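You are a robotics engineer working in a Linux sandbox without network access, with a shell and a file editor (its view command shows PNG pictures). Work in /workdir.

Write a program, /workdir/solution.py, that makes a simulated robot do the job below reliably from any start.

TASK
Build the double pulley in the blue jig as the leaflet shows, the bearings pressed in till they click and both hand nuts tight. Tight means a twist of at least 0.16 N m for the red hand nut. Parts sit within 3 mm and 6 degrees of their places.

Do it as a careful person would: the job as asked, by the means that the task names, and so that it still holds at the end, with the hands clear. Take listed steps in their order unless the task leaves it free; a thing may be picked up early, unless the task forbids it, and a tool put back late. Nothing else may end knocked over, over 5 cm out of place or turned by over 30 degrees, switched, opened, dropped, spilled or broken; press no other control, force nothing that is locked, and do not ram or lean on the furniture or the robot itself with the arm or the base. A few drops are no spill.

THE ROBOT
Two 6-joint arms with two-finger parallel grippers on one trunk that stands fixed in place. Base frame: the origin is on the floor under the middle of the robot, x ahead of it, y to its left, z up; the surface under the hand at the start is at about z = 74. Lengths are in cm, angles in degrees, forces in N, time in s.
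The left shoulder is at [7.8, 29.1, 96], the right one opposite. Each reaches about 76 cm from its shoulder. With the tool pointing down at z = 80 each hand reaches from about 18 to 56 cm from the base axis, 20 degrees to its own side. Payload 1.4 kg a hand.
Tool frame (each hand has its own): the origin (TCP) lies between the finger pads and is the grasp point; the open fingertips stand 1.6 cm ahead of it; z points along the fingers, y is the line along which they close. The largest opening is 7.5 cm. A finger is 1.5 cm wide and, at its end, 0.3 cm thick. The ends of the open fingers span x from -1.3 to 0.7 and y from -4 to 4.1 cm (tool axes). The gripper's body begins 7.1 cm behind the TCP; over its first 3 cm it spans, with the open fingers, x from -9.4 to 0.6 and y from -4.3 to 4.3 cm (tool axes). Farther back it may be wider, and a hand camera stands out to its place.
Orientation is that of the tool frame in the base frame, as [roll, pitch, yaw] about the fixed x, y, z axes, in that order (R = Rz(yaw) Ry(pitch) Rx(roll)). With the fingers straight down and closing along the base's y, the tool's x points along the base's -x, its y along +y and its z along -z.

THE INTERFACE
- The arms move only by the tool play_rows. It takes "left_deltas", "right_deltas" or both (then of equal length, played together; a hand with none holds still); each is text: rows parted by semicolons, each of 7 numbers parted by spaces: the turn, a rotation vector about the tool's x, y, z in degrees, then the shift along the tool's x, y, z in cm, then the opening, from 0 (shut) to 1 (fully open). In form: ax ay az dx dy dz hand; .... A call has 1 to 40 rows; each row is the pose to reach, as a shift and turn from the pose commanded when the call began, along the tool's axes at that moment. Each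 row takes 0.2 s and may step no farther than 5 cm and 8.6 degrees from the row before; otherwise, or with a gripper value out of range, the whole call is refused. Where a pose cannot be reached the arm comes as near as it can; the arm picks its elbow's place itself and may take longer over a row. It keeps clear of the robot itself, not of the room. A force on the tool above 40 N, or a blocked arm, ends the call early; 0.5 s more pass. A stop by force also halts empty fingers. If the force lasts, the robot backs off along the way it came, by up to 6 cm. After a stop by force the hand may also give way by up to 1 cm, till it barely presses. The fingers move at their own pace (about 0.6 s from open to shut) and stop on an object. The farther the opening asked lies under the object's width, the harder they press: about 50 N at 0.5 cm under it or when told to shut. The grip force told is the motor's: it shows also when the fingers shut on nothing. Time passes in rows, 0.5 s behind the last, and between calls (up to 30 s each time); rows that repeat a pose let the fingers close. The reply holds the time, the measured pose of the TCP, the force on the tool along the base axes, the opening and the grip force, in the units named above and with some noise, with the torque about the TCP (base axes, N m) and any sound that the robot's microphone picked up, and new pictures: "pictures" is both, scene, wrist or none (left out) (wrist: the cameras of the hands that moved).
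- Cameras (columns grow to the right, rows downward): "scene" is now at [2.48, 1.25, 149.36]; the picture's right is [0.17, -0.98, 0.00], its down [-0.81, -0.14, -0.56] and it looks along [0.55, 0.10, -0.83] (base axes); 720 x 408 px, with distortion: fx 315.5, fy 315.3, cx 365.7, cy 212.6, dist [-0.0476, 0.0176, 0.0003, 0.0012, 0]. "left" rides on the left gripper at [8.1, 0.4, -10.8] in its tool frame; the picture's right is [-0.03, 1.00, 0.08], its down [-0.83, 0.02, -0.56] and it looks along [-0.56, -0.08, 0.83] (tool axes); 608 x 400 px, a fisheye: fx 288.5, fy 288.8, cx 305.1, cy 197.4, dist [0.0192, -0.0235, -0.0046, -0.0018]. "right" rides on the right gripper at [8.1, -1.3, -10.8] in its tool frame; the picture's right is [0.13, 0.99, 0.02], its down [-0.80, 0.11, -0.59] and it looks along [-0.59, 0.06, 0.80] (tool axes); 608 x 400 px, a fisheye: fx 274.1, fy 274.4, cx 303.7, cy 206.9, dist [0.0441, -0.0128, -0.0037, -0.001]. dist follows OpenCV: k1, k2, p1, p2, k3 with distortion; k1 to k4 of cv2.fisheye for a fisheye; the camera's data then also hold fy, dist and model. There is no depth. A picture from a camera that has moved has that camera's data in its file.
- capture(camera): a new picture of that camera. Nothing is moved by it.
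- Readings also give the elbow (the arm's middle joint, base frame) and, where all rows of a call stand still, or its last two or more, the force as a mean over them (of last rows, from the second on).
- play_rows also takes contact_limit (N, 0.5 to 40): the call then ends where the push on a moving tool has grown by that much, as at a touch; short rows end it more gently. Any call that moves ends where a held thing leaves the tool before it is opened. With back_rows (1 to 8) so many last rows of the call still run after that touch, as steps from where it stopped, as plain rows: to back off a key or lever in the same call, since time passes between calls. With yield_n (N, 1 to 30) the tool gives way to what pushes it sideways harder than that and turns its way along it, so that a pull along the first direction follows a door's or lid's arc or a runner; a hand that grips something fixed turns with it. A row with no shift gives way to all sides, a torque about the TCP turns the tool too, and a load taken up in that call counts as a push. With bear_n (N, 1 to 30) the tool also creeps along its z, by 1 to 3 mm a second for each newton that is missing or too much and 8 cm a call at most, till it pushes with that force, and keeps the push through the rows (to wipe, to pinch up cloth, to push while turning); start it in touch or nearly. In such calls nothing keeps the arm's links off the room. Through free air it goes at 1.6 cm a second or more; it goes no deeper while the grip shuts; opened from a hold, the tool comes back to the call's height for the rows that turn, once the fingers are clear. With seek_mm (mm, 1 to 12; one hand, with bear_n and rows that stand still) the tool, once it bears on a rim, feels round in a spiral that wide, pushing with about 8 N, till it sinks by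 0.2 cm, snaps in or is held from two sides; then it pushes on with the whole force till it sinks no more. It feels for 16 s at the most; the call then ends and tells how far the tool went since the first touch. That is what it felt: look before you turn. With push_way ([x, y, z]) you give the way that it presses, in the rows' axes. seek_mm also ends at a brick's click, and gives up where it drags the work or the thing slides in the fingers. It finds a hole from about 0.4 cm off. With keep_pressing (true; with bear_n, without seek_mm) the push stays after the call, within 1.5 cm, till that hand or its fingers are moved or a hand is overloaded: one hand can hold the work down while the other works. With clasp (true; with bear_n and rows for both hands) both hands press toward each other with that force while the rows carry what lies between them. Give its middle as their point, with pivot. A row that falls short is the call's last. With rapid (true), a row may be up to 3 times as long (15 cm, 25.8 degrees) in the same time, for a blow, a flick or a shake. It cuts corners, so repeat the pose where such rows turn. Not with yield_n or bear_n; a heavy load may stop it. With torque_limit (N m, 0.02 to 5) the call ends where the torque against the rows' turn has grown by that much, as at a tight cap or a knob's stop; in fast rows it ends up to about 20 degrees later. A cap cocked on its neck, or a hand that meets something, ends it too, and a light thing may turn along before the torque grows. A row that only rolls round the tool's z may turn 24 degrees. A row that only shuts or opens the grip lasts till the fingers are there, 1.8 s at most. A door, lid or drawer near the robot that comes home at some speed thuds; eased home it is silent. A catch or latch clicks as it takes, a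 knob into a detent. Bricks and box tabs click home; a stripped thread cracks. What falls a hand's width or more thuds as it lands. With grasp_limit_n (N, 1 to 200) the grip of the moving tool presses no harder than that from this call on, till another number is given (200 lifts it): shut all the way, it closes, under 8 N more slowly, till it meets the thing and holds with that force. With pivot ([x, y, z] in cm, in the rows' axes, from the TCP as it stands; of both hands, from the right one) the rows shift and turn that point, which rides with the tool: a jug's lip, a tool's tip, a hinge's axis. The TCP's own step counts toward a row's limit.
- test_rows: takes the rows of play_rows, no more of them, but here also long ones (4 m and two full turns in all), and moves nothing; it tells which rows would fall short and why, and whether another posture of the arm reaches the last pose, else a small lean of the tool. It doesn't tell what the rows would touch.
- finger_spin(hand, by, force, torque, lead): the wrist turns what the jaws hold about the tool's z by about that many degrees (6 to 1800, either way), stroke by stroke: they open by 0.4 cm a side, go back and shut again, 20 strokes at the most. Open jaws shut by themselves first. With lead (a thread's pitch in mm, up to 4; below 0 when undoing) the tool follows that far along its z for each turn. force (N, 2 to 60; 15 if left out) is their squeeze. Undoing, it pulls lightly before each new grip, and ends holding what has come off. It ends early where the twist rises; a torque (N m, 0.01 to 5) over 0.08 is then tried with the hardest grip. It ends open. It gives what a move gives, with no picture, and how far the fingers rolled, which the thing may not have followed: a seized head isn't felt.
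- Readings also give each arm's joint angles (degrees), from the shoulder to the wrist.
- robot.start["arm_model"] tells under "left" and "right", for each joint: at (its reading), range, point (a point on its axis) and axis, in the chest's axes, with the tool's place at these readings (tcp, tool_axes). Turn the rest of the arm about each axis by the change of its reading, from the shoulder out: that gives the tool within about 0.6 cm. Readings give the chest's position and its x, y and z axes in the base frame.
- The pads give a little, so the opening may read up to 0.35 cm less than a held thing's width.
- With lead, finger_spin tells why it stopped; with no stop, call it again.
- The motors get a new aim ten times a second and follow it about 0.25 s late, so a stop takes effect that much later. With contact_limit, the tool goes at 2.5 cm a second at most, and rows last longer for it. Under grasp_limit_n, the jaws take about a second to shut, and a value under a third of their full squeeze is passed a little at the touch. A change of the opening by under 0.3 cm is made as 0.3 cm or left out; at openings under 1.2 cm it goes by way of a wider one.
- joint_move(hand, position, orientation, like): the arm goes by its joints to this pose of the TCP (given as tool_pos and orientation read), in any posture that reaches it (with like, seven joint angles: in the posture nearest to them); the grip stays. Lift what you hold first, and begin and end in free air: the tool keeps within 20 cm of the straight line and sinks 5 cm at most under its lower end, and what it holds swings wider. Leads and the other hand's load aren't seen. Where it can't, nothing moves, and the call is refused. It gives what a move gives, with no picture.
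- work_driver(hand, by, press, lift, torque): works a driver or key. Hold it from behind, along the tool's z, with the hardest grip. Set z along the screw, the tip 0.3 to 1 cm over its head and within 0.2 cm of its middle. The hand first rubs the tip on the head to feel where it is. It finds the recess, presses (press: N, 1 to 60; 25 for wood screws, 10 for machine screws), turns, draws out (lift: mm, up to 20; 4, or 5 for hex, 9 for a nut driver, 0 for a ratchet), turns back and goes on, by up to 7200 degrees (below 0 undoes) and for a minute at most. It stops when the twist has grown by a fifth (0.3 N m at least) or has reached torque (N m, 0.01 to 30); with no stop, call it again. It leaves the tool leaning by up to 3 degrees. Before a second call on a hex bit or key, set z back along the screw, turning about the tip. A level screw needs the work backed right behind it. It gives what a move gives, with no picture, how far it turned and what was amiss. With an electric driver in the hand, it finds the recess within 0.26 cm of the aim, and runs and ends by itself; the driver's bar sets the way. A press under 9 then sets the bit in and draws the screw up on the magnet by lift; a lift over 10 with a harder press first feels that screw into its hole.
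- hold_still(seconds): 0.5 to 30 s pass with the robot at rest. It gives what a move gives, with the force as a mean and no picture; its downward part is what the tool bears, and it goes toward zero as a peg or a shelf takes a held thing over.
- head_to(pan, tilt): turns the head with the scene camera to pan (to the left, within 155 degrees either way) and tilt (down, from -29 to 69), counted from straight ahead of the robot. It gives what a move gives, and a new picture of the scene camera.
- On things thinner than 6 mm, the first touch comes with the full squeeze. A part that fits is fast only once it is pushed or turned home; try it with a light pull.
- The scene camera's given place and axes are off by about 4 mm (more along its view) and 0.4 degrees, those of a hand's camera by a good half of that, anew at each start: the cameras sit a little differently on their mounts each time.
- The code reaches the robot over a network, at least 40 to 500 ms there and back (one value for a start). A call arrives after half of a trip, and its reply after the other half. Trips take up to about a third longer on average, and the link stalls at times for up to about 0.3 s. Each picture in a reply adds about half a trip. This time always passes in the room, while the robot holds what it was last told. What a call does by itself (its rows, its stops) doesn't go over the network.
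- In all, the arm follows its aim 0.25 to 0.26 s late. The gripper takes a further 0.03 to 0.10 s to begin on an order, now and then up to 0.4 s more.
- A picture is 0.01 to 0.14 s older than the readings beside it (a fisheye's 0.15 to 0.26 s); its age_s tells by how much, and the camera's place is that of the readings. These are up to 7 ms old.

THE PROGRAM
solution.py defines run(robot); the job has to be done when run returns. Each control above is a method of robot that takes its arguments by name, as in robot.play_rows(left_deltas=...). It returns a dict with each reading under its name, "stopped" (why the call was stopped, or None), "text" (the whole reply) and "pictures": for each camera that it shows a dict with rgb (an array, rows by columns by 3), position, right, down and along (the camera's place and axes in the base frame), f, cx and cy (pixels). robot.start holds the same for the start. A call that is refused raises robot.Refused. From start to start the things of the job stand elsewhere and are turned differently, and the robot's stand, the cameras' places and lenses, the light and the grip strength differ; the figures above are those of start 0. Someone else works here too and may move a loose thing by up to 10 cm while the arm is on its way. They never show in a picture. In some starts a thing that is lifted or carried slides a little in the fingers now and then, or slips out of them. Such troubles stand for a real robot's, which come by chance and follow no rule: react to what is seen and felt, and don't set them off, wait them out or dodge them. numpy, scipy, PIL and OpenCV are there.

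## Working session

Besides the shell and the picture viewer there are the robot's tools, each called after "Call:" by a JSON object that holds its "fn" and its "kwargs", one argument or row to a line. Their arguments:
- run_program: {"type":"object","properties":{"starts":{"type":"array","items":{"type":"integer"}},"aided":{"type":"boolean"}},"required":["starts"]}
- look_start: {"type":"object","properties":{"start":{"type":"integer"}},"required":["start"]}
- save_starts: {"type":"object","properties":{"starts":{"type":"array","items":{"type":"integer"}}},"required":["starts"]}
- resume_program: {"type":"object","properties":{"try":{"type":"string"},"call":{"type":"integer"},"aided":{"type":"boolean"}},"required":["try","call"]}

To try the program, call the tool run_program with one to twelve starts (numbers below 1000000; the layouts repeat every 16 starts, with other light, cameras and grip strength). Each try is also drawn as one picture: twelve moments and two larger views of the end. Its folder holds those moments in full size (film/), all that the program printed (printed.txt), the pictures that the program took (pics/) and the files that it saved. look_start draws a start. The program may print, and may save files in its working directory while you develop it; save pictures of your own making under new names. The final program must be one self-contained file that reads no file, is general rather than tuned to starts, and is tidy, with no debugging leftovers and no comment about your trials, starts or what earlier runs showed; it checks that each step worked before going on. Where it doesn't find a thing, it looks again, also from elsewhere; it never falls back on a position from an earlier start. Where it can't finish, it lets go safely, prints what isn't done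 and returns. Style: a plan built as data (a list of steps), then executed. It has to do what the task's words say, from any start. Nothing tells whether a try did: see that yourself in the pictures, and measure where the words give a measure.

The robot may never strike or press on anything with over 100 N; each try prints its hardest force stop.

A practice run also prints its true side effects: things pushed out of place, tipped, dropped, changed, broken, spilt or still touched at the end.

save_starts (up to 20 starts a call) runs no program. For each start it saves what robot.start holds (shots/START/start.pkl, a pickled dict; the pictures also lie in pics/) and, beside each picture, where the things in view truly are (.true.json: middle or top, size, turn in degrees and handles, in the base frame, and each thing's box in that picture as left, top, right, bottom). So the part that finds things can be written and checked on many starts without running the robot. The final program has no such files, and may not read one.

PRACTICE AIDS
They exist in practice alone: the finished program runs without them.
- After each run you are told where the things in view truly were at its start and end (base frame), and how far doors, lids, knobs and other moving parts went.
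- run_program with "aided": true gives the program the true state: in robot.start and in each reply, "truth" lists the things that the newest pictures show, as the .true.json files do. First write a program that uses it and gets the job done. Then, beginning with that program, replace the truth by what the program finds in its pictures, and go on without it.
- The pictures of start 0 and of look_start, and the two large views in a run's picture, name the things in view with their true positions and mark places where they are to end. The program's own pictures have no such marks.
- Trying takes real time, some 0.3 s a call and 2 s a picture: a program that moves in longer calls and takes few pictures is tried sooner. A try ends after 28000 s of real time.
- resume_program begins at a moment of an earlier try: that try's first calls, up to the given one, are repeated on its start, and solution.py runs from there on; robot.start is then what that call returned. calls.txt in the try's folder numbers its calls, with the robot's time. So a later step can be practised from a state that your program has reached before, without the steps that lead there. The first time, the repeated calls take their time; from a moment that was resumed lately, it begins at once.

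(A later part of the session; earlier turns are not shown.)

```bash
cd /workdir && ls && ls src dev && wc -l src/*
```

```text
dev
pics
runs
shots
solution.py
src
start0
dev:
arm1.pkl
arm1.py
arm2.py
arm3.py
arm4.py
arm5.py
ba.py
ba1.py
ba2.pkl
ba2.py
ba3.py
ba4.py
base0.py
cam0.py
dims.py
e2.py
e3.py
e4.py
e5.py
fing1.py
fr1.py
ik2.py
kin.py
kk.py
lay2.py
layouts.py
load.py
mont.py
pics.py
replay.py
sc0.png
sc1.png
sc2.png
sc3.png
t1.py
t2.py
v0.png
v1.png
v2.png
v3.png
x1.py
xb.sh
xbase.py
zoom.py

src:
a_geometry.py
b_shapes.py
b_sizes.py
c_picture.py
d_tracking.py
e_kinematics.py
f_belief.py
g_robot.py
h_eyes.py
   75 src/a_geometry.py
   86 src/b_shapes.py
   60 src/b_sizes.py
   51 src/c_picture.py
  177 src/d_tracking.py
   57 src/e_kinematics.py
  182 src/f_belief.py
  124 src/g_robot.py
   67 src/h_eyes.py
  879 total
```

```bash
cd /workdir && cat src/a_geometry.py src/b_shapes.py src/b_sizes.py src/c_picture.py
```

```text
import itertools
from dataclasses import dataclass, field

import cv2
import numpy as np
from scipy.spatial.transform import Rotation

# --------------------------------------------------------------------------------------
# Poses. Lengths are in cm, angles in degrees unless a name says otherwise.
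# --------------------------------------------------------------------------------------

X, Y, Z = np.eye(3)


def rotation(vector_rad):
    return cv2.Rodrigues(np.asarray(vector_rad, float))[0]


def turn(axis, angle):
    return rotation(np.radians(angle) * np.asarray(axis))


def rotation_vector(matrix):
    """The rotation vector of a matrix, in radians."""
    skew = (matrix - matrix.T)[[2, 0, 1], [1, 2, 0]] / 2
    sine, cosine = np.linalg.norm(skew), (np.trace(matrix) - 1) / 2
    if cosine < 0:
        return Rotation.from_matrix(matrix).as_rotvec()
    return skew * (np.arctan2(sine, cosine) / sine if sine > 1e-9 else 1.0)


def pose(position=(0, 0, 0), axes=np.eye(3)):
    matrix = np.eye(4)
    matrix[:3, :3], matrix[:3, 3] = axes, position
    return matrix


def inverse(matrix):
    return pose(-matrix[:3, :3].T @ matrix[:3, 3], matrix[:3, :3].T)


def apply(matrix, points):
    return np.asarray(points) @ matrix[:3, :3].T + matrix[:3, 3]


def nudged(matrix, step):
    """The pose shifted by step[:3] and turned about its own origin by step[3:] (radians)."""
    return pose(matrix[:3, 3] + step[:3], rotation(step[3:]) @ matrix[:3, :3])


def shifted(matrix, shift):
    return pose(matrix[:3, 3] + shift, matrix[:3, :3])


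def difference(to, start):
    """The step that nudges one pose into another."""
    return np.concatenate([to[:3, 3] - start[:3, 3], rotation_vector(to[:3, :3] @ start[:3, :3].T)])


def unit(vectors):
    return vectors / (np.linalg.norm(vectors, axis=-1, keepdims=True) + 1e-12)


def heading(vector):
    return np.degrees(np.arctan2(vector[1], vector[0]))


def wrapped(angle, period=360.0):
    return (angle + period / 2) % period - period / 2


def tilt(matrix):
    return np.degrees(np.arccos(np.clip(matrix[2, 2], -1, 1)))


# --------------------------------------------------------------------------------------
# Shapes. Every thing is a stack of upright prisms, with its origin under its middle.
# --------------------------------------------------------------------------------------

TABLE, BLUE, STEEL, ORANGE, BRASS, BLACK, RED, WHITE = range(8)


def circle(radius, x=0.0, y=0.0):
    angles = np.linspace(0, 2 * np.pi, 32 if radius < 2.4 else 64, endpoint=False)
    return np.c_[x + radius * np.cos(angles), y + radius * np.sin(angles)]


def oblong(length, width, corner=0.02):
    arcs = []
    for quarter, signs in enumerate([(1, 1), (-1, 1), (-1, -1), (1, -1)]):
        angles = (quarter + np.linspace(0, 1, 4)) * np.pi / 2
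        centre = np.multiply(signs, [length / 2 - corner, width / 2 - corner])
        arcs.append(centre + corner * np.c_[np.cos(angles), np.sin(angles)])
    return np.vstack(arcs)


def star(radius, wave, ripple):
    angles = np.linspace(0, 2 * np.pi, 60, endpoint=False)
    radii = radius + wave * np.cos(5 * angles) + ripple * np.cos(10 * angles)
    return np.c_[radii * np.cos(angles), radii * np.sin(angles)]


class Prism:
    """An outline with holes, drawn up from low to high. Of its edges, those named in
    `shows` (top, bottom, sides) can be found in pictures."""

    def __init__(self, material, outline, low, high, holes=(), shows="top bottom sides"):
        self.material, self.low, self.high, self.shows = material, low, high, shows
        self.loops = [outline] + [hole[::-1] for hole in holes]
        self.starts = np.vstack(self.loops)
        self.ends = np.vstack([np.roll(loop, -1, axis=0) for loop in self.loops])
        self.centre = np.r_[outline.mean(axis=0), (low + high) / 2]
        self.radius = np.hypot(np.linalg.norm(outline - self.centre[:2], axis=1).max(), (high - low) / 2)

    def cast(self, eye, rays):
        """For unit rays from an eye: the distance to the prism, and the normal there."""
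        distance, normal = np.full(len(rays), np.inf), np.zeros((len(rays), 3))
        offset = self.centre - eye
        near = np.flatnonzero(offset @ offset - (rays @ offset) ** 2 < self.radius ** 2)
        if not len(near):
            return distance, normal
        dx, dy, dz = rays[near].T[:, :, None]
        a, b = self.starts - eye[:2], self.ends - eye[:2]
        side_a, side_b = dx * a[:, 1] - dy * a[:, 0], dx * b[:, 1] - dy * b[:, 0]
        with np.errstate(divide="ignore", invalid="ignore"):
            slab = (np.array([self.low, self.high]) - eye[2]) / dz
            crossing = (a[:, 0] * b[:, 1] - a[:, 1] * b[:, 0]) / (side_b - side_a)
        enter, leave = np.maximum(slab.min(axis=1), 0), slab.max(axis=1)
        crosses = ((side_a > 0) != (side_b > 0)) & (crossing > enter[:, None])
        crossing = np.where(crosses, crossing, np.inf)
        on_cap = crosses.sum(axis=1) % 2 == 1
        first = np.where(on_cap, enter, crossing.min(axis=1))
        distance[near] = np.where(first < leave, first, np.inf)
        wall = unit((b - a)[crossing.argmin(axis=1)])
        normal[near] = np.where(on_cap[:, None], Z, np.c_[wall[:, 1], -wall[:, 0], np.zeros(len(near))])
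        return distance, normal

    def edges(self, eye, spacing):
        """Points on the edges and on the outline seen from an eye, as rows of place and tangent."""
        rows = [np.zeros((0, 6))]
        for loop in self.loops:
            sides = np.roll(loop, -1, axis=0) - loop
            lengths = np.linalg.norm(sides, axis=1)
            run = np.r_[0, np.cumsum(lengths)]
            count = max(8, int(run[-1] / spacing))
            along = (np.arange(count) + 0.5) * run[-1] / count
            side = np.searchsorted(run, along) - 1
            tangents = unit(sides[side])
            points = loop[side] + tangents * (along - run[side])[:, None]
            for name, level in (("top", self.high), ("bottom", self.low)):
                if name in self.shows:
                    rows.append(np.c_[points, np.full(count, level), tangents, np.zeros(count)])
            count = int((self.high - self.low) / spacing)
            if "sides" in self.shows and count:
                facing = sides[:, 0] * (loop[:, 1] - eye[1]) > sides[:, 1] * (loop[:, 0] - eye[0])
                levels = self.low + (np.arange(count) + 0.5) * (self.high - self.low) / count
                for corner in loop[facing != np.roll(facing, 1)]:
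                    rows.append(np.c_[np.tile(corner, (count, 1)), levels, np.tile(Z, (count, 1))])
        return np.vstack(rows)


@dataclass(eq=False)
class Kind:
    """A kind of part at its nominal size. It looks the same again after a turn by `period`."""
    name: str
    prisms: list
    outline: np.ndarray
    height: float
    period: float = 0.0


STUD, PIN = 4.6, 1.3
FLOOR, PLATE_TOP, STUD_TOP = 1.9, 0.4, 6.45
BOTH = (1, -1)

JIG = Kind("jig", [
    Prism(BLUE, oblong(23.0, 9.95, 0.3), 0.05, 1.83),
    Prism(BLUE, oblong(15.14, 5.54), 1.83, 2.44, [oblong(14.36, 4.76)]),
    *[Prism(STEEL, circle(0.62, 10.2 * x, 3.7 * y), 1.83, 2.07, shows="top") for x in BOTH for y in BOTH],
    *[Prism(STEEL, circle(0.4, 10.2 * x, 3.7 * y), 1.83, 2.23, shows="") for x in BOTH for y in BOTH],
], oblong(23.0, 10.0), 2.45, 180)
PLATE = Kind("studded plate", [
    Prism(STEEL, oblong(13.96, 4.36, 0.69), 0, 0.33, shows="top"),
    *[Prism(STEEL, circle(0.453, STUD * x), PLATE_TOP, 5.08, shows="bottom sides") for x in BOTH],
    *[Prism(STEEL, circle(0.48, STUD * x), 5.08, 6.36, shows="bottom sides") for x in BOTH],
    *[Prism(STEEL, circle(0.4, STUD * x), 6.36, STUD_TOP, shows="top") for x in BOTH],
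    *[Prism(STEEL, circle(0.272, 0, PIN * y), PLATE_TOP, 2.05) for y in BOTH],
], oblong(14.0, 4.4), STUD_TOP, 180)
GUARD = Kind("guard", [
    Prism(ORANGE, oblong(1.394, 4.18, 0.08), 0.04, 4.13, [circle(0.35, 0, PIN * y) for y in BOTH]),
], oblong(1.4, 4.2), 4.15, 180)
BUSH = Kind("bush", [
    Prism(BRASS, circle(1.28), 0, 0.67, [circle(0.5)]),
    Prism(BRASS, circle(0.83), 0.67, 2.085, [circle(0.5)], "top sides"),
], circle(1.3), 2.15)
WHEEL = Kind("wheel", [
    Prism(BLACK, circle(3.5), 0.065, 0.085, [circle(0.95)], "top"),
    Prism(BLACK, circle(2.8), 0.1, 2.05, [circle(1.37)], ""),
    Prism(BLACK, circle(3.5), 1.91, 2.06, [circle(1.37)], "top"),
], circle(3.5), 2.2)
BEARING = Kind("bearing", [
    Prism(STEEL, circle(1.3), 0.05, 0.9, [circle(0.52)], ""),
    Prism(RED, circle(1.16), 0.96, 0.97, [circle(0.7)], "top"),
], circle(1.3), 1.0)
SPACER = Kind("spacer", [
    Prism(WHITE, circle(0.96), 0.05, 0.9, [circle(0.51)]),
], circle(0.95), 1.0)
COVER = Kind("drilled plate", [
    Prism(STEEL, oblong(13.92, 4.355), 0, 0.4, [circle(0.54, STUD * x) for x in BOTH], "top bottom"),
], oblong(14.0, 4.4), 0.4, 180)
NUT = Kind("hand nut", [
    Prism(RED, circle(1.1), 0.08, 1.12, [circle(0.525)], "bottom sides"),
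    Prism(RED, star(1.752, 0.291, 0.026), 1.12, 2.23, [circle(0.525)]),
], circle(2.07), 2.4, 72)

# A finger in the tool's axes: seen from the front (outward from its pad, z) and its pad (x, z).
FINGER_FRONT = np.array([[0.0, 1.62], [0.1, -1.0], [0.35, -6.0], [2.5, -6.0], [2.5, -5.0], [0.8, -1.0], [0.3, 1.62]])
FINGER_PAD = np.array([[0.65, 1.62], [0.65, -6.0], [-9.4, -6.0], [-9.4, -4.6], [-6.0, -3.7], [-3.5, -2.0],
                       [-2.0, -0.6], [-0.5, 1.62]])


# --------------------------------------------------------------------------------------
# Pictures.
# --------------------------------------------------------------------------------------


class Picture:
    """One camera picture with its lens and the camera pose that the robot reports."""

    def __init__(self, data):
        self.rgb = cv2.GaussianBlur(np.asarray(data["rgb"], np.float32), (0, 0), 0.6)
        self.focal = np.array([data["f"], data.get("fy", data["f"])])
        self.centre = np.array([data["cx"], data["cy"]])
        self.fisheye = data.get("model") == "fisheye"
        self.dist = np.array(data.get("dist", np.zeros(5)), float)
        left, _, right = np.linalg.svd(np.array([data["right"], data["down"], data["along"]]).T)
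        self.reported = pose(data["position"], left @ right)

    def project(self, points):
        """Pixels of points given in the camera's frame."""
        x, y, z = np.moveaxis(np.asarray(points), -1, 0)
        if self.fisheye:
            off_axis = np.hypot(x, y) + 1e-12
            angle = np.arctan2(off_axis, z)
            gain = angle * np.polyval([*self.dist[::-1], 1], np.minimum(angle, 1.3) ** 2) / off_axis
            return np.stack([x * gain, y * gain], axis=-1) * self.focal + self.centre
        k1, k2, p1, p2, k3 = self.dist
        x, y = x / np.maximum(z, 1e-3), y / np.maximum(z, 1e-3)
        square = x * x + y * y
        gain = np.polyval([k3, k2, k1, 1], np.minimum(square, 2.5))
        return np.stack([x * gain + 2 * p1 * x * y + p2 * (square + 2 * x * x),
                         y * gain + 2 * p2 * x * y + p1 * (square + 2 * y * y)], axis=-1) * self.focal + self.centre

    def rays(self, pixels):
        """Unit rays in the camera's frame through pixels."""
        plain = ((np.asarray(pixels, float) - self.centre) / self.focal).reshape(-1, 1, 2)
        undistort = cv2.fisheye.undistortPoints if self.fisheye else cv2.undistortPoints
        return unit(np.c_[undistort(plain, np.eye(3), self.dist)[:, 0], np.ones(len(plain))])

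    def contains(self, pixels, margin=4):
        size = np.array(self.rgb.shape[1::-1])
        inside = ((pixels >= margin) & (pixels <= size - 1 - margin)).all(axis=-1)
        if self.fisheye:
            inside &= np.linalg.norm((pixels - self.centre) / self.focal, axis=-1) < 1.03
        return inside

    def colours(self, pixels):
        """Colours at a two-dimensional array of pixels."""
        return cv2.remap(self.rgb, np.asarray(pixels, np.float32), None, cv2.INTER_LINEAR,
                         borderMode=cv2.BORDER_REPLICATE)
```

```bash
cd /workdir && cat src/d_tracking.py src/e_kinematics.py
```

```text
# --------------------------------------------------------------------------------------
# Fitting a shape to the edges in a picture. Poses here are in the camera's frame, and
# lengths are those of the shapes, that is, true lengths divided by the parts' scale.
# --------------------------------------------------------------------------------------

TINTS = np.array([[.31, .36, .33], [.17, .32, .51], [.33, .34, .33], [.55, .29, .16],
                  [.47, .40, .13], [.32, .34, .34], [.62, .19, .19], [.33, .34, .33]])
SHADES = np.array([0, 0, np.nan, 0, np.nan, -1, 0, 1])


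def gripper_solids(hand, opening, scale):
    """The fingers and the body of a gripper at a pose, as (prisms, pose) that hide things."""
    hand = pose(hand[:3, 3] / scale, hand[:3, :3])
    fronts = [Prism(BLACK, np.array([[-7, -20], [7, -20], [7, -5.8], [-7, -5.8]]) / scale, -9.4, 0.7)]
    pads = []
    for side in (1, -1):
        outline = (FINGER_FRONT + [opening / 2, 0]) * [side, 1] / scale
        fronts.append(Prism(BLACK, outline[::side], -0.5 / scale, 0.65 / scale))
        faces = sorted(side * (opening / 2 + np.array([0.05, 0.3])) / scale)
        pads.append(Prism(BLACK, FINGER_PAD[:, ::-1] / scale, *faces))
    return [(fronts, hand @ pose(axes=np.c_[Y, Z, X])), (pads, hand @ pose(axes=np.c_[Z, X, Y]))]


def cast(solids, rays):
    """What rays from the camera meet first: distance, index of the solid, material, normal."""
    distance, owner = np.full(len(rays), np.inf), np.full(len(rays), -1)
    material, normal = np.full(len(rays), TABLE), np.zeros((len(rays), 3))
    middle = unit(rays.mean(axis=0))
    spread = np.arccos(np.clip((rays @ middle).min(), -1, 1))
    for index, (prisms, place) in enumerate(solids):
        eye, local, axis = inverse(place)[:3, 3], rays @ place[:3, :3], middle @ place[:3, :3]
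        for prism in prisms:
            away = np.linalg.norm(prism.centre - eye)
            aside = np.arccos(np.clip((prism.centre - eye) @ axis / away, -1, 1))
            if away > prism.radius and aside > spread + np.arcsin(prism.radius / away):
                continue
            reach, facing = prism.cast(eye, local)
            nearer = reach < distance
            distance[nearer], owner[nearer] = reach[nearer], index
            material[nearer], normal[nearer] = prism.material, facing[nearer] @ place[:3, :3].T
    return distance, owner, material, normal


class Outline:
    """The edge points of a shape that should show in a picture."""

    def __init__(self, picture, prisms, place, others):
        self.picture = picture
        eye = inverse(place)[:3, 3]
        spacing = 2.0 * np.linalg.norm(eye) / picture.focal[0]
        rows = np.vstack([prism.edges(eye, max(spacing, prism.radius / 30)) for prism in prisms])
        points = apply(place, rows[:, :3])
        pixels = picture.project(points)
        slopes = np.stack([picture.project(points + 1e-3 * axis) - pixels for axis in (X, Y, Z)], axis=-1) / 1e-3
        normals = unit(np.einsum("nij,nj->ni", slopes, rows[:, 3:] @ place[:3, :3].T))[:, ::-1] * [1, -1]
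        keep = np.flatnonzero(picture.contains(pixels) & (points[:, 2] > 1))
        self.count = len(keep)
        if not self.count:
            return
        flanks = [picture.rays(pixels[keep] + side * 1.3 * normals[keep]) for side in (-1, 1)]
        hits = cast([(prisms, place), *others], np.vstack([*flanks, unit(points[keep])]))
        distance, owner, material, facing = (np.stack(np.split(values, 3)) for values in hits)
        ahead = np.linalg.norm(points[keep], axis=1) - distance
        shown = (ahead[2] < 0.05) & (ahead[:2] < np.where(owner[:2] == 0, 12 * spacing, 0.1)).all(axis=0)
        flush = ((facing[0] * facing[1]).sum(axis=1) > 0.9) & (ahead[:2].min(axis=0) > -1.5)
        shown &= (material[0] != material[1]) | ~flush
        keep = keep[shown]
        self.count, self.points, self.pixels, self.normals = len(keep), rows[keep, :3], pixels[keep], normals[keep]
        levers = (points - place[:3, 3])[keep, None]
        self.slopes = np.concatenate([slopes[keep], np.cross(levers, slopes[keep])], axis=-1)
        before, after = material[:2, shown]
        self.tint = TINTS[after] - TINTS[before]
        self.red = (before == RED) != (after == RED)
        self.tinted = np.linalg.norm(self.tint, axis=1) > 0.12
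        self.shade = np.sign(np.nan_to_num(SHADES[after] - SHADES[before]))
        self.floor = np.where(np.isnan(SHADES[after] + SHADES[before]), 0.3, 0.1)
        self.floor[~self.tinted & (self.shade == 0)] = 0.6
        self.best = np.where(self.floor == 0.6, 0.6, 1.0)

    def contrast(self, before, after, which=slice(None)):
        """The change of colour across the edge points; beside red only its hue counts, not glints."""
        change = after - before
        return np.where(self.red[which], np.abs(change @ np.float32([1, -0.5, -0.5])), np.sqrt((change ** 2).sum(axis=-1)))

    def fitness(self, before, after, which=slice(None)):
        """How well pairs of colours across the edge points suit the materials there, 0 to 1."""
        def tints(colours):
            return colours / (colours.sum(axis=-1, keepdims=True) + 30)
        tint = self.tint[which]
        by_tint = ((tints(after) - tints(before)) * tint).sum(axis=-1) / (0.3 * (tint ** 2).sum(axis=1) + 1e-6)
        by_shade = (after - before).sum(axis=-1) * self.shade[which] > 0
        return np.clip(np.where(self.tinted[which], by_tint, by_shade), self.floor[which], 1)

    def scores(self, steps, span):
        """How well the picture agrees with each of many steps of the pose."""
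        which = np.unique(np.linspace(0, self.count - 1, 90).astype(int))
        pixels = self.pixels[which] + (steps @ self.slopes[which].reshape(-1, 6).T).reshape(len(steps), -1, 2)
        before, after = (self.picture.colours(pixels + side * span * self.normals[which]) for side in (-1, 1))
        contrast = self.contrast(before, after, which)
        return (self.fitness(before, after, which) * contrast / (contrast + 30)).mean(axis=1)

    def search(self, covariance):
        """The step of the pose, within its uncertainty, that roughly lays it on the picture's edges."""
        root = np.linalg.cholesky(covariance)
        _, spread, axes = np.linalg.svd(self.slopes.reshape(-1, 6) @ root, full_matrices=False)
        spread, root = spread / np.sqrt(self.count) + 1e-9, root @ axes.T
        random = np.random.default_rng(0)
        count = int(np.clip(30 * np.prod(np.maximum(1, spread)), 200, 5000))
        trials = np.vstack([np.zeros(6), random.normal(size=(count, 6)) * np.minimum(1.3, spread)])
        for span, stride, kept in ((2.5, 2.0, 25), (2.0, 1.2, 12), (1.5, 0.6, 5), (1.2, 0.3, 3), (1.2, 0, 1)):
            merit = 60 * self.scores(trials @ root.T, span) - (trials ** 2).sum(axis=1) / 2
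            best = trials[np.argsort(-merit)[:kept]]
            scatter = random.normal(size=(24 * kept, 6)) * np.minimum(stride / spread, np.minimum(0.5, spread))
            trials = np.vstack([best, np.repeat(best, 24, axis=0) + scatter])
        return root @ best[0]

    def candidates(self):
        """Edges in the picture near each edge point: their offsets along its normal and strengths."""
        offsets = np.arange(-5.5, 5.6, 0.5)[:, None, None]
        along = self.normals[:, ::-1] * [1, -1]
        profile = np.mean([self.picture.colours(self.pixels + offsets * self.normals + shift * along)
                           for shift in (-0.8, 0, 0.8)], axis=0)
        contrast = self.contrast(profile[:-2], profile[2:])
        left, peak, right = contrast[1:-3], contrast[2:-2], contrast[3:-1]
        is_peak = (peak > left) & (peak >= right)
        places = offsets[3:-3, :, 0] + is_peak * 0.25 * (right - left) / np.maximum(2 * peak - left - right, 1e-6)
        return places, is_peak * self.fitness(profile[:-6], profile[6:]) * peak ** 2 / (peak ** 2 + 9.0 ** 2)

    def fit(self, mean, covariance):
        """The likeliest step of the pose, and each edge point's offset and weight."""
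        places, strengths = self.candidates()
        self.rows = np.einsum("ni,nij->nj", self.normals, self.slopes)
        prior, step = np.linalg.inv(covariance), np.zeros(6)
        for width in (1.4, 1.2, 1.0, 0.8, 0.7, 0.7, 0.7):
            shares = strengths * np.exp(-0.5 * ((places - self.rows @ step) / width) ** 2)
            weights = shares.sum(axis=0)
            offsets = (shares * places).sum(axis=0) / (weights + 1e-9)
            weighted = self.rows.T * weights / 0.6 ** 2
            step = np.linalg.solve(prior + weighted @ self.rows, prior @ mean + weighted @ offsets)
        return step, offsets, weights


@dataclass
class Sighting:
    """A shape found in a picture: rows @ (step from `place`) = values, to a noise of one."""
    place: np.ndarray
    rows: np.ndarray
    values: np.ndarray
    quality: float
    surprise: float
    count: int


def sight(picture, prisms, expected, covariance, others):
    """Look for a shape near its expected pose. None if too little of it is in view."""
    covariance = covariance + np.diag([0.02] * 3 + [0.002] * 3) ** 2
    place = expected
    for stage in ("search", "fit", "measure"):
        outline = Outline(picture, prisms, place, others)
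        if outline.count < 14:
            return None
        if stage == "search":
            step = outline.search(covariance)
        else:
            step, offsets, weights = outline.fit(difference(expected, place), covariance)
        place = nudged(place, step)
    # Blur and shading shift and swell a whole outline a little, which says nothing of the pose.
    swell = (unit(outline.pixels - outline.pixels.mean(axis=0)) * outline.normals).sum(axis=1)
    errors = np.c_[0.2 * outline.normals, 0.15 * swell]
    noise = 0.55 * max(1.0, np.sqrt(weights.sum() / 80))
    system = np.c_[errors, outline.rows, offsets - outline.rows @ step] * np.sqrt(weights)[:, None] / noise
    triangle = np.linalg.qr(np.vstack([system, np.eye(3, 10)]), mode="r")
    moved = difference(place, expected)
    return Sighting(place, triangle[3:9, 3:9], triangle[3:9, 9], weights.sum() / outline.best.sum(),
                    np.sqrt(moved @ np.linalg.solve(covariance, moved)), outline.count)


# --------------------------------------------------------------------------------------
# The arms' geometry. Both arms are described with the same joint directions.
# --------------------------------------------------------------------------------------

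SHOULDERS = {"left": np.array([6.0, 30.0, 96.0]), "right": np.array([6.0, -30.0, 96.0])}
JOINT_AXES = np.array([Z, Y, Y, Y, X, Z])
LINKS = np.array([[2, 0, 0], [0, 0, 26.4], [-6, 0, 24.5], [0, 0, 7.4], [0, 0, 0], [4.4, 0, 16.63]])
JOINT_RANGES = np.array([[-140, 140], [-88, 118], [14, 170], [-88, 88], [-88, 88], [-118, 118]])
FINGERS_DOWN = np.diag([-1.0, 1.0, -1.0])


def tool_axes(yaw, pitch):
    """Fingers that close level, turned by yaw and pointing forward from straight down by pitch."""
    return turn(Z, yaw) @ turn(Y, -pitch) @ FINGERS_DOWN


def link_frames(side, angles):
    """The frames at the six joints and, last, that of the tool."""
    frames = [pose(SHOULDERS[side])]
    for axis, angle, link in zip(JOINT_AXES, angles, LINKS):
        axes = turn(axis, angle)
        frames.append(frames[-1] @ pose(axes @ link, axes))
    return frames


def joint_slopes(frames, point=(0, 0, 0)):
    """The step of a point on the tool for a radian of each joint, as six columns."""
    axes = np.array([frame[:3, :3] @ axis for frame, axis in zip(frames, JOINT_AXES)])
    levers = apply(frames[-1], point) - np.array(frames[:-1])[:, :3, 3]
    return np.c_[np.cross(axes, levers), axes].T


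def joint_angles(side, tools):
    """The joint angles for one or many tool poses. Out of reach, the elbow's is out of its range."""
    axes = tools[..., :3, :3]
    wrist = tools[..., :3, 3] - axes @ LINKS[5] - SHOULDERS[side]
    swing = np.arctan2(wrist[..., 1], wrist[..., 0])
    cosine, sine = np.cos(swing)[..., None], np.sin(swing)[..., None]
    ahead, aside = cosine * axes[..., 0, :] + sine * axes[..., 1, :], cosine * axes[..., 1, :] - sine * axes[..., 0, :]
    slope = np.arctan2(ahead[..., 2], axes[..., 2, 2]) % (2 * np.pi)
    out = np.hypot(wrist[..., 0], wrist[..., 1]) - LINKS[0, 0] - LINKS[3, 2] * np.sin(slope)
    up = wrist[..., 2] - LINKS[3, 2] * np.cos(slope)
    upper, fore = np.linalg.norm(LINKS[1:3], axis=1)
    stretch = (out ** 2 + up ** 2 - upper ** 2 - fore ** 2) / (2 * upper * fore)
    bend = np.arccos(np.clip(stretch, -1, 1))
    shoulder = np.arctan2(out, up) - np.arctan2(fore * np.sin(bend), upper + fore * np.cos(bend))
    elbow = bend - np.arctan2(LINKS[2, 0], LINKS[2, 2]) - np.maximum(stretch - 1, 0)
    return np.degrees(np.stack([swing, shoulder, elbow, slope - shoulder - elbow,
                                -np.arcsin(np.clip(aside[..., 2], -1, 1)),
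                                np.arctan2(aside[..., 0], aside[..., 1])], axis=-1))


def joint_margin(angles):
    """How far the joint that is nearest to an end of its range still is from it."""
    return np.minimum(angles - JOINT_RANGES[:, 0], JOINT_RANGES[:, 1] - angles).min(axis=-1)
```

```bash
cd /workdir && cat src/f_belief.py src/g_robot.py src/h_eyes.py
```

```text
# --------------------------------------------------------------------------------------
# The belief: one Kalman filter over where the things are and how the robot misreads itself.
# --------------------------------------------------------------------------------------

UNKNOWNS = 160
JOINT_OFFSETS = np.radians([0.6, 1.0, 1.0, 3.5, 1.8, 1.8])
JOINT_PLAY = np.radians([0.17, 0.06, 0.08, 0.15, 0.2, 0.2])
PLAY_TRAVEL = np.array([0.3, 5, 5, 5, 1, 1])


def spread(across, upward, tilting, turning):
    """Standard deviations for the six steps of a pose, from cm and degrees."""
    return np.r_[across, across, upward, np.radians([tilting, tilting, turning])]


class Estimate:
    """A pose, with the step that it takes for each change of the belief's unknowns."""

    def __init__(self, place, slope=None):
        self.place = place
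        self.slope = np.zeros((6, UNKNOWNS)) if slope is None else slope

    def __matmul__(self, other):
        axes = self.place[:3, :3]
        slope = self.slope + np.vstack([axes @ other.slope[:3], axes @ other.slope[3:]])
        slope[:3] += np.cross(self.slope[3:].T, axes @ other.place[:3, 3]).T
        return Estimate(self.place @ other.place, slope)

    def inverse(self):
        back = Estimate(inverse(self.place))
        return Estimate(back.place, -(back @ self @ back).slope)


@dataclass(eq=False)
class Thing:
    """A part. Its pose is kept relative to what carries it: the table (None), a hand or a thing."""
    kind: Kind
    unknowns: slice
    local: np.ndarray = None
    carrier: object = None


class Belief:
    def __init__(self):
        self.mean, self.covariance = np.zeros(UNKNOWNS), np.zeros((UNKNOWNS, UNKNOWNS))
        self.used, self.things, self.angles = 0, [], {}
        self.size, self.level = self.reserve([0.03]).start, self.reserve([0.8]).start
        self.mean[[self.size, self.level]] = 0.96, 74.0
        self.mounts = {"scene": self.reserve(spread(0.4, 0.6, 0.4, 0.4))}
        self.bases, self.offsets, self.plays, self.sags = {}, {}, {}, {}
        for side in SHOULDERS:
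            self.mounts[side] = self.reserve(spread(0.15, 0.25, 0.25, 0.25))
            self.bases[side] = self.reserve(spread(0.6, 0.6, 0.3, 0.0))
            self.offsets[side], self.plays[side] = self.reserve(JOINT_OFFSETS), self.reserve(JOINT_PLAY)
            self.sags[side] = self.reserve(np.radians([0.5, 0.5, 1.0, 1.0]))
            self.centre_readings(side)

    def reserve(self, deviations):
        block = slice(self.used, self.used + len(deviations))
        self.used = block.stop
        self.loosen(block, deviations)
        return block

    def loosen(self, block, deviations):
        self.covariance[block, block] += np.diag(np.square(deviations))

    def derive(self, block, slope):
        """Let a block of unknowns follow from the others as the slope says."""
        self.covariance[block] = slope @ self.covariance
        self.covariance[:, block] = self.covariance @ slope.T

    def centre_readings(self, side):
        """The joints' offsets turn a hand far more than they shift it, so the arm's base makes up for them."""
        self.angles[side] = joint_angles(side, pose(SHOULDERS[side] + [30, 0, -12], FINGERS_DOWN))
        shift = slice(self.bases[side].start, self.bases[side].start + 3)
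        slope = np.eye(UNKNOWNS)[shift]
        slope[:, self.offsets[side]] = -0.9 * self.frame(side).slope[:3, self.offsets[side]]
        self.derive(shift, slope)

    def learn(self, rows, values):
        """Take in that rows @ (change of the unknowns) = values, to a noise of one."""
        shared = self.covariance @ rows.T
        gain = np.linalg.solve(rows @ shared + np.eye(len(rows)), shared.T).T
        self.mean = self.mean + gain @ values
        reduced = self.covariance - gain @ shared.T
        self.covariance = (reduced + reduced.T) / 2

    @property
    def scale(self):
        return self.mean[self.size]

    @property
    def table(self):
        return self.mean[self.level]

    def adjusted(self, place, block):
        return Estimate(nudged(place, self.mean[block]), np.eye(6, UNKNOWNS, block.start))

    def scaled(self, place):
        """A pose given in the parts' nominal lengths."""
        estimate = Estimate(pose(place[:3, 3] * self.scale, place[:3, :3]))
        estimate.slope[:3, self.size] = place[:3, 3]
        return estimate

    def unscaled(self, estimate):
        position, slope = estimate.place[:3, 3] / self.scale, estimate.slope.copy()
        slope[:3, self.size] -= position
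        slope[:3] /= self.scale
        return Estimate(pose(position, estimate.place[:3, :3]), slope)

    def read(self, side, angles):
        """Take a new reading of an arm. A joint that has moved may lie anywhere in its play again."""
        kept = np.exp(-np.abs(angles - self.angles[side]) / PLAY_TRAVEL - np.abs(angles - self.angles[side]).max() / 20)
        block = self.plays[side]
        self.derive(block, kept[:, None] * np.eye(6, UNKNOWNS, block.start))
        self.loosen(block, JOINT_PLAY * np.sqrt(1 - kept ** 2))
        self.mean[block] *= kept
        self.angles[side] = angles

    def misreading(self, side, angles):
        """How the true joint angles differ from read ones, as a slope against the unknowns."""
        slope = np.eye(6, UNKNOWNS, self.offsets[side].start) + np.eye(6, UNKNOWNS, self.plays[side].start)
        slope[1:5, self.sags[side]] = np.diag(np.sin(np.radians([*np.cumsum(angles[1:4]), angles[4]])))
        return slope

    def hand(self, side):
        misreading = self.misreading(side, self.angles[side])
        frames = link_frames(side, self.angles[side] + np.degrees(misreading @ self.mean))
        return self.base(side) @ Estimate(frames[-1], joint_slopes(frames) @ misreading)

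    def base(self, side):
        return self.adjusted(pose(SHOULDERS[side]), self.bases[side]) @ Estimate(pose(-SHOULDERS[side]))

    def angles_for(self, side, tools):
        """The joint readings at which the tool is truly at one or many poses."""
        angles = joint_angles(side, inverse(self.base(side).place) @ tools)
        return angles - np.degrees(self.misreading(side, angles.reshape(-1, 6).mean(axis=0)) @ self.mean)

    def frame(self, what):
        """The true pose of the table top (None), of a hand or of a thing."""
        if what is None:
            table = Estimate(pose(self.table * Z))
            table.slope[2, self.level] = 1
            return table
        if what in SHOULDERS:
            return self.hand(what)
        return self.frame(what.carrier) @ self.adjusted(what.local, what.unknowns)

    def place(self, what):
        return self.frame(what).place

    def relative(self, what, to):
        return self.frame(to).inverse() @ self.frame(what)

    def doubt(self, estimate):
        return estimate.slope @ self.covariance @ estimate.slope.T

    def add(self, kind):
        self.things.append(Thing(kind, self.reserve(np.zeros(6))))
        return self.things[-1]

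    def known(self):
        return [thing for thing in self.things if thing.local is not None]

    def put(self, thing, carrier, local):
        self.derive(thing.unknowns, local.slope)
        self.mean[thing.unknowns] = 0
        thing.carrier, thing.local = carrier, local.place

    def hand_over(self, thing, carrier):
        self.put(thing, carrier, self.relative(thing, carrier))

    def unsettle(self, thing, deviations, about=None):
        """Allow that a thing has stirred by so much, in the axes and about the origin of a pose."""
        place = self.place(thing)
        about = pose(place[:3, 3]) if about is None else about
        stirred = (Estimate(inverse(self.place(thing.carrier)) @ about) @ Estimate(np.eye(4), np.eye(6, UNKNOWNS))
                   @ Estimate(inverse(about) @ place))
        root = stirred.slope[:, :6] * deviations
        self.covariance[thing.unknowns, thing.unknowns] += root @ root.T


# --------------------------------------------------------------------------------------
# Moving the arms. Goals are true poses; the belief turns them into what the motors read.
# --------------------------------------------------------------------------------------

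FULL_OPENING = 7.5
FRICTION_LAG = np.array([0.26, 0.5, 0.4, 0.33, 0.2, 0.29])
STIFFNESS = np.radians([8000, 8000, 8000, 1000, 1000, 1000])  # N cm for a degree
BACKLASH = np.array([0.17, 0, 0, 0, 0.1, 0.1])


class Setback(Exception):
    """A step went wrong and has to be tried afresh."""


class Body:
    """The robot, its latest readings and the belief that they feed."""

    def __init__(self, robot):
        self.robot, self.belief, self.reply = robot, Belief(), robot.start
        self.arms = {side: Arm(self, side) for side in SHOULDERS}

    def call(self, control, **arguments):
        try:
            self.reply = getattr(self.robot, control)(**arguments)
        except self.robot.Refused as refusal:
            raise Setback(f"the robot refused {control}: {refusal}") from refusal
        for side, arm in self.arms.items():
            self.belief.read(side, arm.angles)
        return self.reply


class Arm:
    def __init__(self, body, side):
        self.body, self.belief, self.side = body, body.belief, side
        self.command, self.gap = self.reading, FULL_OPENING
        self.weight, self.weight_at = 0.0, np.zeros(3)

    def sensed(self, name):
        return np.asarray(self.body.reply[f"{self.side}_{name}"], float)

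    @property
    def reading(self):
        return pose(self.sensed("tool_pos"), Rotation.from_euler("xyz", self.sensed("orientation"), True).as_matrix())

    @property
    def angles(self):
        return joint_angles(self.side, self.reading)

    @property
    def opening(self):
        return float(self.sensed("opening"))

    @property
    def place(self):
        return self.belief.place(self.side)

    def play(self, commands, gaps=None, **options):
        """Send poses as the motors read them, one a row. Returns why it stopped, or None."""
        gaps = np.broadcast_to(self.gap if gaps is None else gaps, len(commands))
        for first in range(0, len(commands), 40):
            rows = []
            for command, self.gap in zip(commands[first:first + 40], gaps[first:first + 40]):
                step = inverse(self.command) @ command
                rows.append([*np.degrees(rotation_vector(step[:3, :3])), *step[:3, 3], np.clip(self.gap / FULL_OPENING, 0, 1)])
            text = "; ".join(" ".join(f"{value:.4f}" for value in row) for row in rows)
            stopped = self.body.call("play_rows", **{f"{self.side}_deltas": text}, **options)["stopped"]
            self.command = self.reading if stopped else command
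            if stopped:
                return stopped
        return None

    def strain(self, angles, force, point):
        """How far the soft joints must be told to go on for a point on the tool to exert a force."""
        return force @ joint_slopes(link_frames(self.side, angles), point)[:3] / STIFFNESS

    def play_angles(self, path, gaps=None, **options):
        path = [angles + self.strain(angles, self.weight * Z, self.weight_at) for angles in path]
        return self.play([link_frames(self.side, angles)[-1] for angles in path], gaps, **options)

    def grip(self, gap, **options):
        self.play([self.command] * 2, gap, **options)

    def swing(self, goals, gap=None):
        """Move briskly by the joints through true poses."""
        path = [self.angles]
        for goal in goals:
            start, end = path[-1], self.belief.angles_for(self.side, goal)
            tools = [link_frames(self.side, angles)[-1] for angles in np.linspace(start, end, 7)]
            steps = np.array([difference(*pair) for pair in itertools.pairwise(tools)]).reshape(-1, 2, 3)
            count = int(6 * (np.linalg.norm(steps, axis=2) / [2.2, 5.0]).max()) + 2
            path += [start + (end - start) * share for share in eased(count)]
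        if self.play_angles(path[1:] + path[-1:], gap):
            raise Setback(f"the {self.side} arm met something on its way")

    def glide(self, goal, gap=None, stride=0.5, **options):
        """Move on a straight line to a true pose, leading each joint by its friction."""
        start, step = self.place, difference(goal, self.place)
        count = int(max(np.linalg.norm(step[:3]) / stride, np.degrees(np.linalg.norm(step[3:])) / 4)) + 3
        path = self.belief.angles_for(self.side, np.array([nudged(start, step * share) for share in [0, *eased(count)]]))
        way = np.tanh(np.diff(path, axis=0) / np.diff([0, *eased(count)])[:, None] / 0.08)
        return self.play_angles([*(path[1:] + FRICTION_LAG * way), path[-1] + FRICTION_LAG * way[-1], path[-1]], gap, **options)

    def rub(self, centre, point, push, radius, twist=0.0, turns=4):
        """Bear down lightly on a point of the tool and circle round a true pose, outward and back."""
        shares = np.linspace(0, 1, 8 * turns + 1)
        sizes, phases = np.interp(shares, [0, 0.7, 1], [0, 1, 0]), 2 * np.pi * turns * shares
        steps = np.zeros((len(shares), 6))
        steps[:, [0, 1, 5]] = np.c_[radius * np.cos(phases), radius * np.sin(phases), np.radians(twist) * np.sin(0.62 * phases)]
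        tools = [nudged(centre @ pose(point), size * step) @ pose(-point) for size, step in zip(sizes, steps)]
        path = self.belief.angles_for(self.side, np.array(tools))
        leads = (FRICTION_LAG + BACKLASH) * np.tanh(np.diff(path, axis=0) / 0.05)
        pressed = self.strain(path[0], -push * Z, point)
        return self.play_angles([*(path[1:] + leads + pressed), path[-1] + pressed])

    def park(self):
        outward = np.sign(SHOULDERS[self.side][1])
        self.swing([pose([22, 55 * outward, 98], tool_axes(55 * outward, 0))])


def eased(count):
    """Shares of a way, from just after 0 up to 1, that start and end gently."""
    return (1 - np.cos(np.linspace(0, np.pi, count + 1)[1:])) / 2


# --------------------------------------------------------------------------------------
# Looking: every picture refines the belief by the known things in it.
# --------------------------------------------------------------------------------------

CLEAREST_FIRST = [NUT, WHEEL, GUARD, JIG, BUSH, BEARING, SPACER, PLATE, COVER]


class View:
    """A picture, tied to the belief about the camera that took it."""

    def __init__(self, body, camera, data):
        self.belief, self.camera, self.picture = body.belief, camera, Picture(data)
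        self.arm = body.arms.get(camera)
        self.mount = inverse(self.arm.reading) @ self.picture.reported if self.arm else self.picture.reported
        self.seen = {}

    def eye(self):
        mounted = Estimate(self.mount) @ self.belief.adjusted(np.eye(4), self.belief.mounts[self.camera])
        return self.belief.frame(self.camera) @ mounted if self.arm else mounted

    def local(self, estimate):
        return self.belief.unscaled(self.eye().inverse() @ estimate)

    def solids(self, without=None):
        eye = self.eye().inverse()
        solids = [(thing.kind.prisms, self.belief.unscaled(eye @ self.belief.frame(thing)).place)
                  for thing in self.belief.known() if thing is not without]
        if self.arm:
            solids += gripper_solids(eye.place @ self.arm.place, self.arm.opening, self.belief.scale)
        return solids

    def accept(self, sighting, expected):
        self.belief.learn(sighting.rows @ expected.slope,
                          sighting.values - sighting.rows @ difference(expected.place, sighting.place))

    def track(self, thing):
        """Look for a thing where it should be, and learn from it if it is there."""
        expected = self.local(self.belief.frame(thing))
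        sighting = sight(self.picture, thing.kind.prisms, expected.place, self.belief.doubt(expected), self.solids(thing))
        self.seen[thing] = sighting
        if self.shows(thing):
            self.accept(sighting, expected)

    def shows(self, thing):
        sighting = self.seen.get(thing)
        return sighting is not None and sighting.quality > 0.45 and sighting.surprise < 4.5

    def track_all(self):
        for thing in sorted(self.belief.known(), key=lambda thing: CLEAREST_FIRST.index(thing.kind)):
            self.track(thing)
        return self

    def track_fingers(self):
        """Learn how the camera sits on the gripper from where the fingertips show."""
        (fronts, place), _ = gripper_solids(np.eye(4), self.arm.opening, 1.0)
        tips = [Prism(BLACK, front.starts[front.starts[:, 1] > -2], 0.6, 0.65, shows="top") for front in fronts[1:]]
        expected = self.eye().inverse() @ self.belief.frame(self.camera) @ Estimate(place)
        sighting = sight(self.picture, tips, expected.place, self.belief.doubt(expected), [])
        if sighting and sighting.quality > 0.3 and sighting.surprise < 4.5:
            self.accept(sighting, expected)
        return sighting


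def look(body, camera):
    return View(body, camera, body.robot.capture(camera=camera)["pictures"][camera]).track_all()
```

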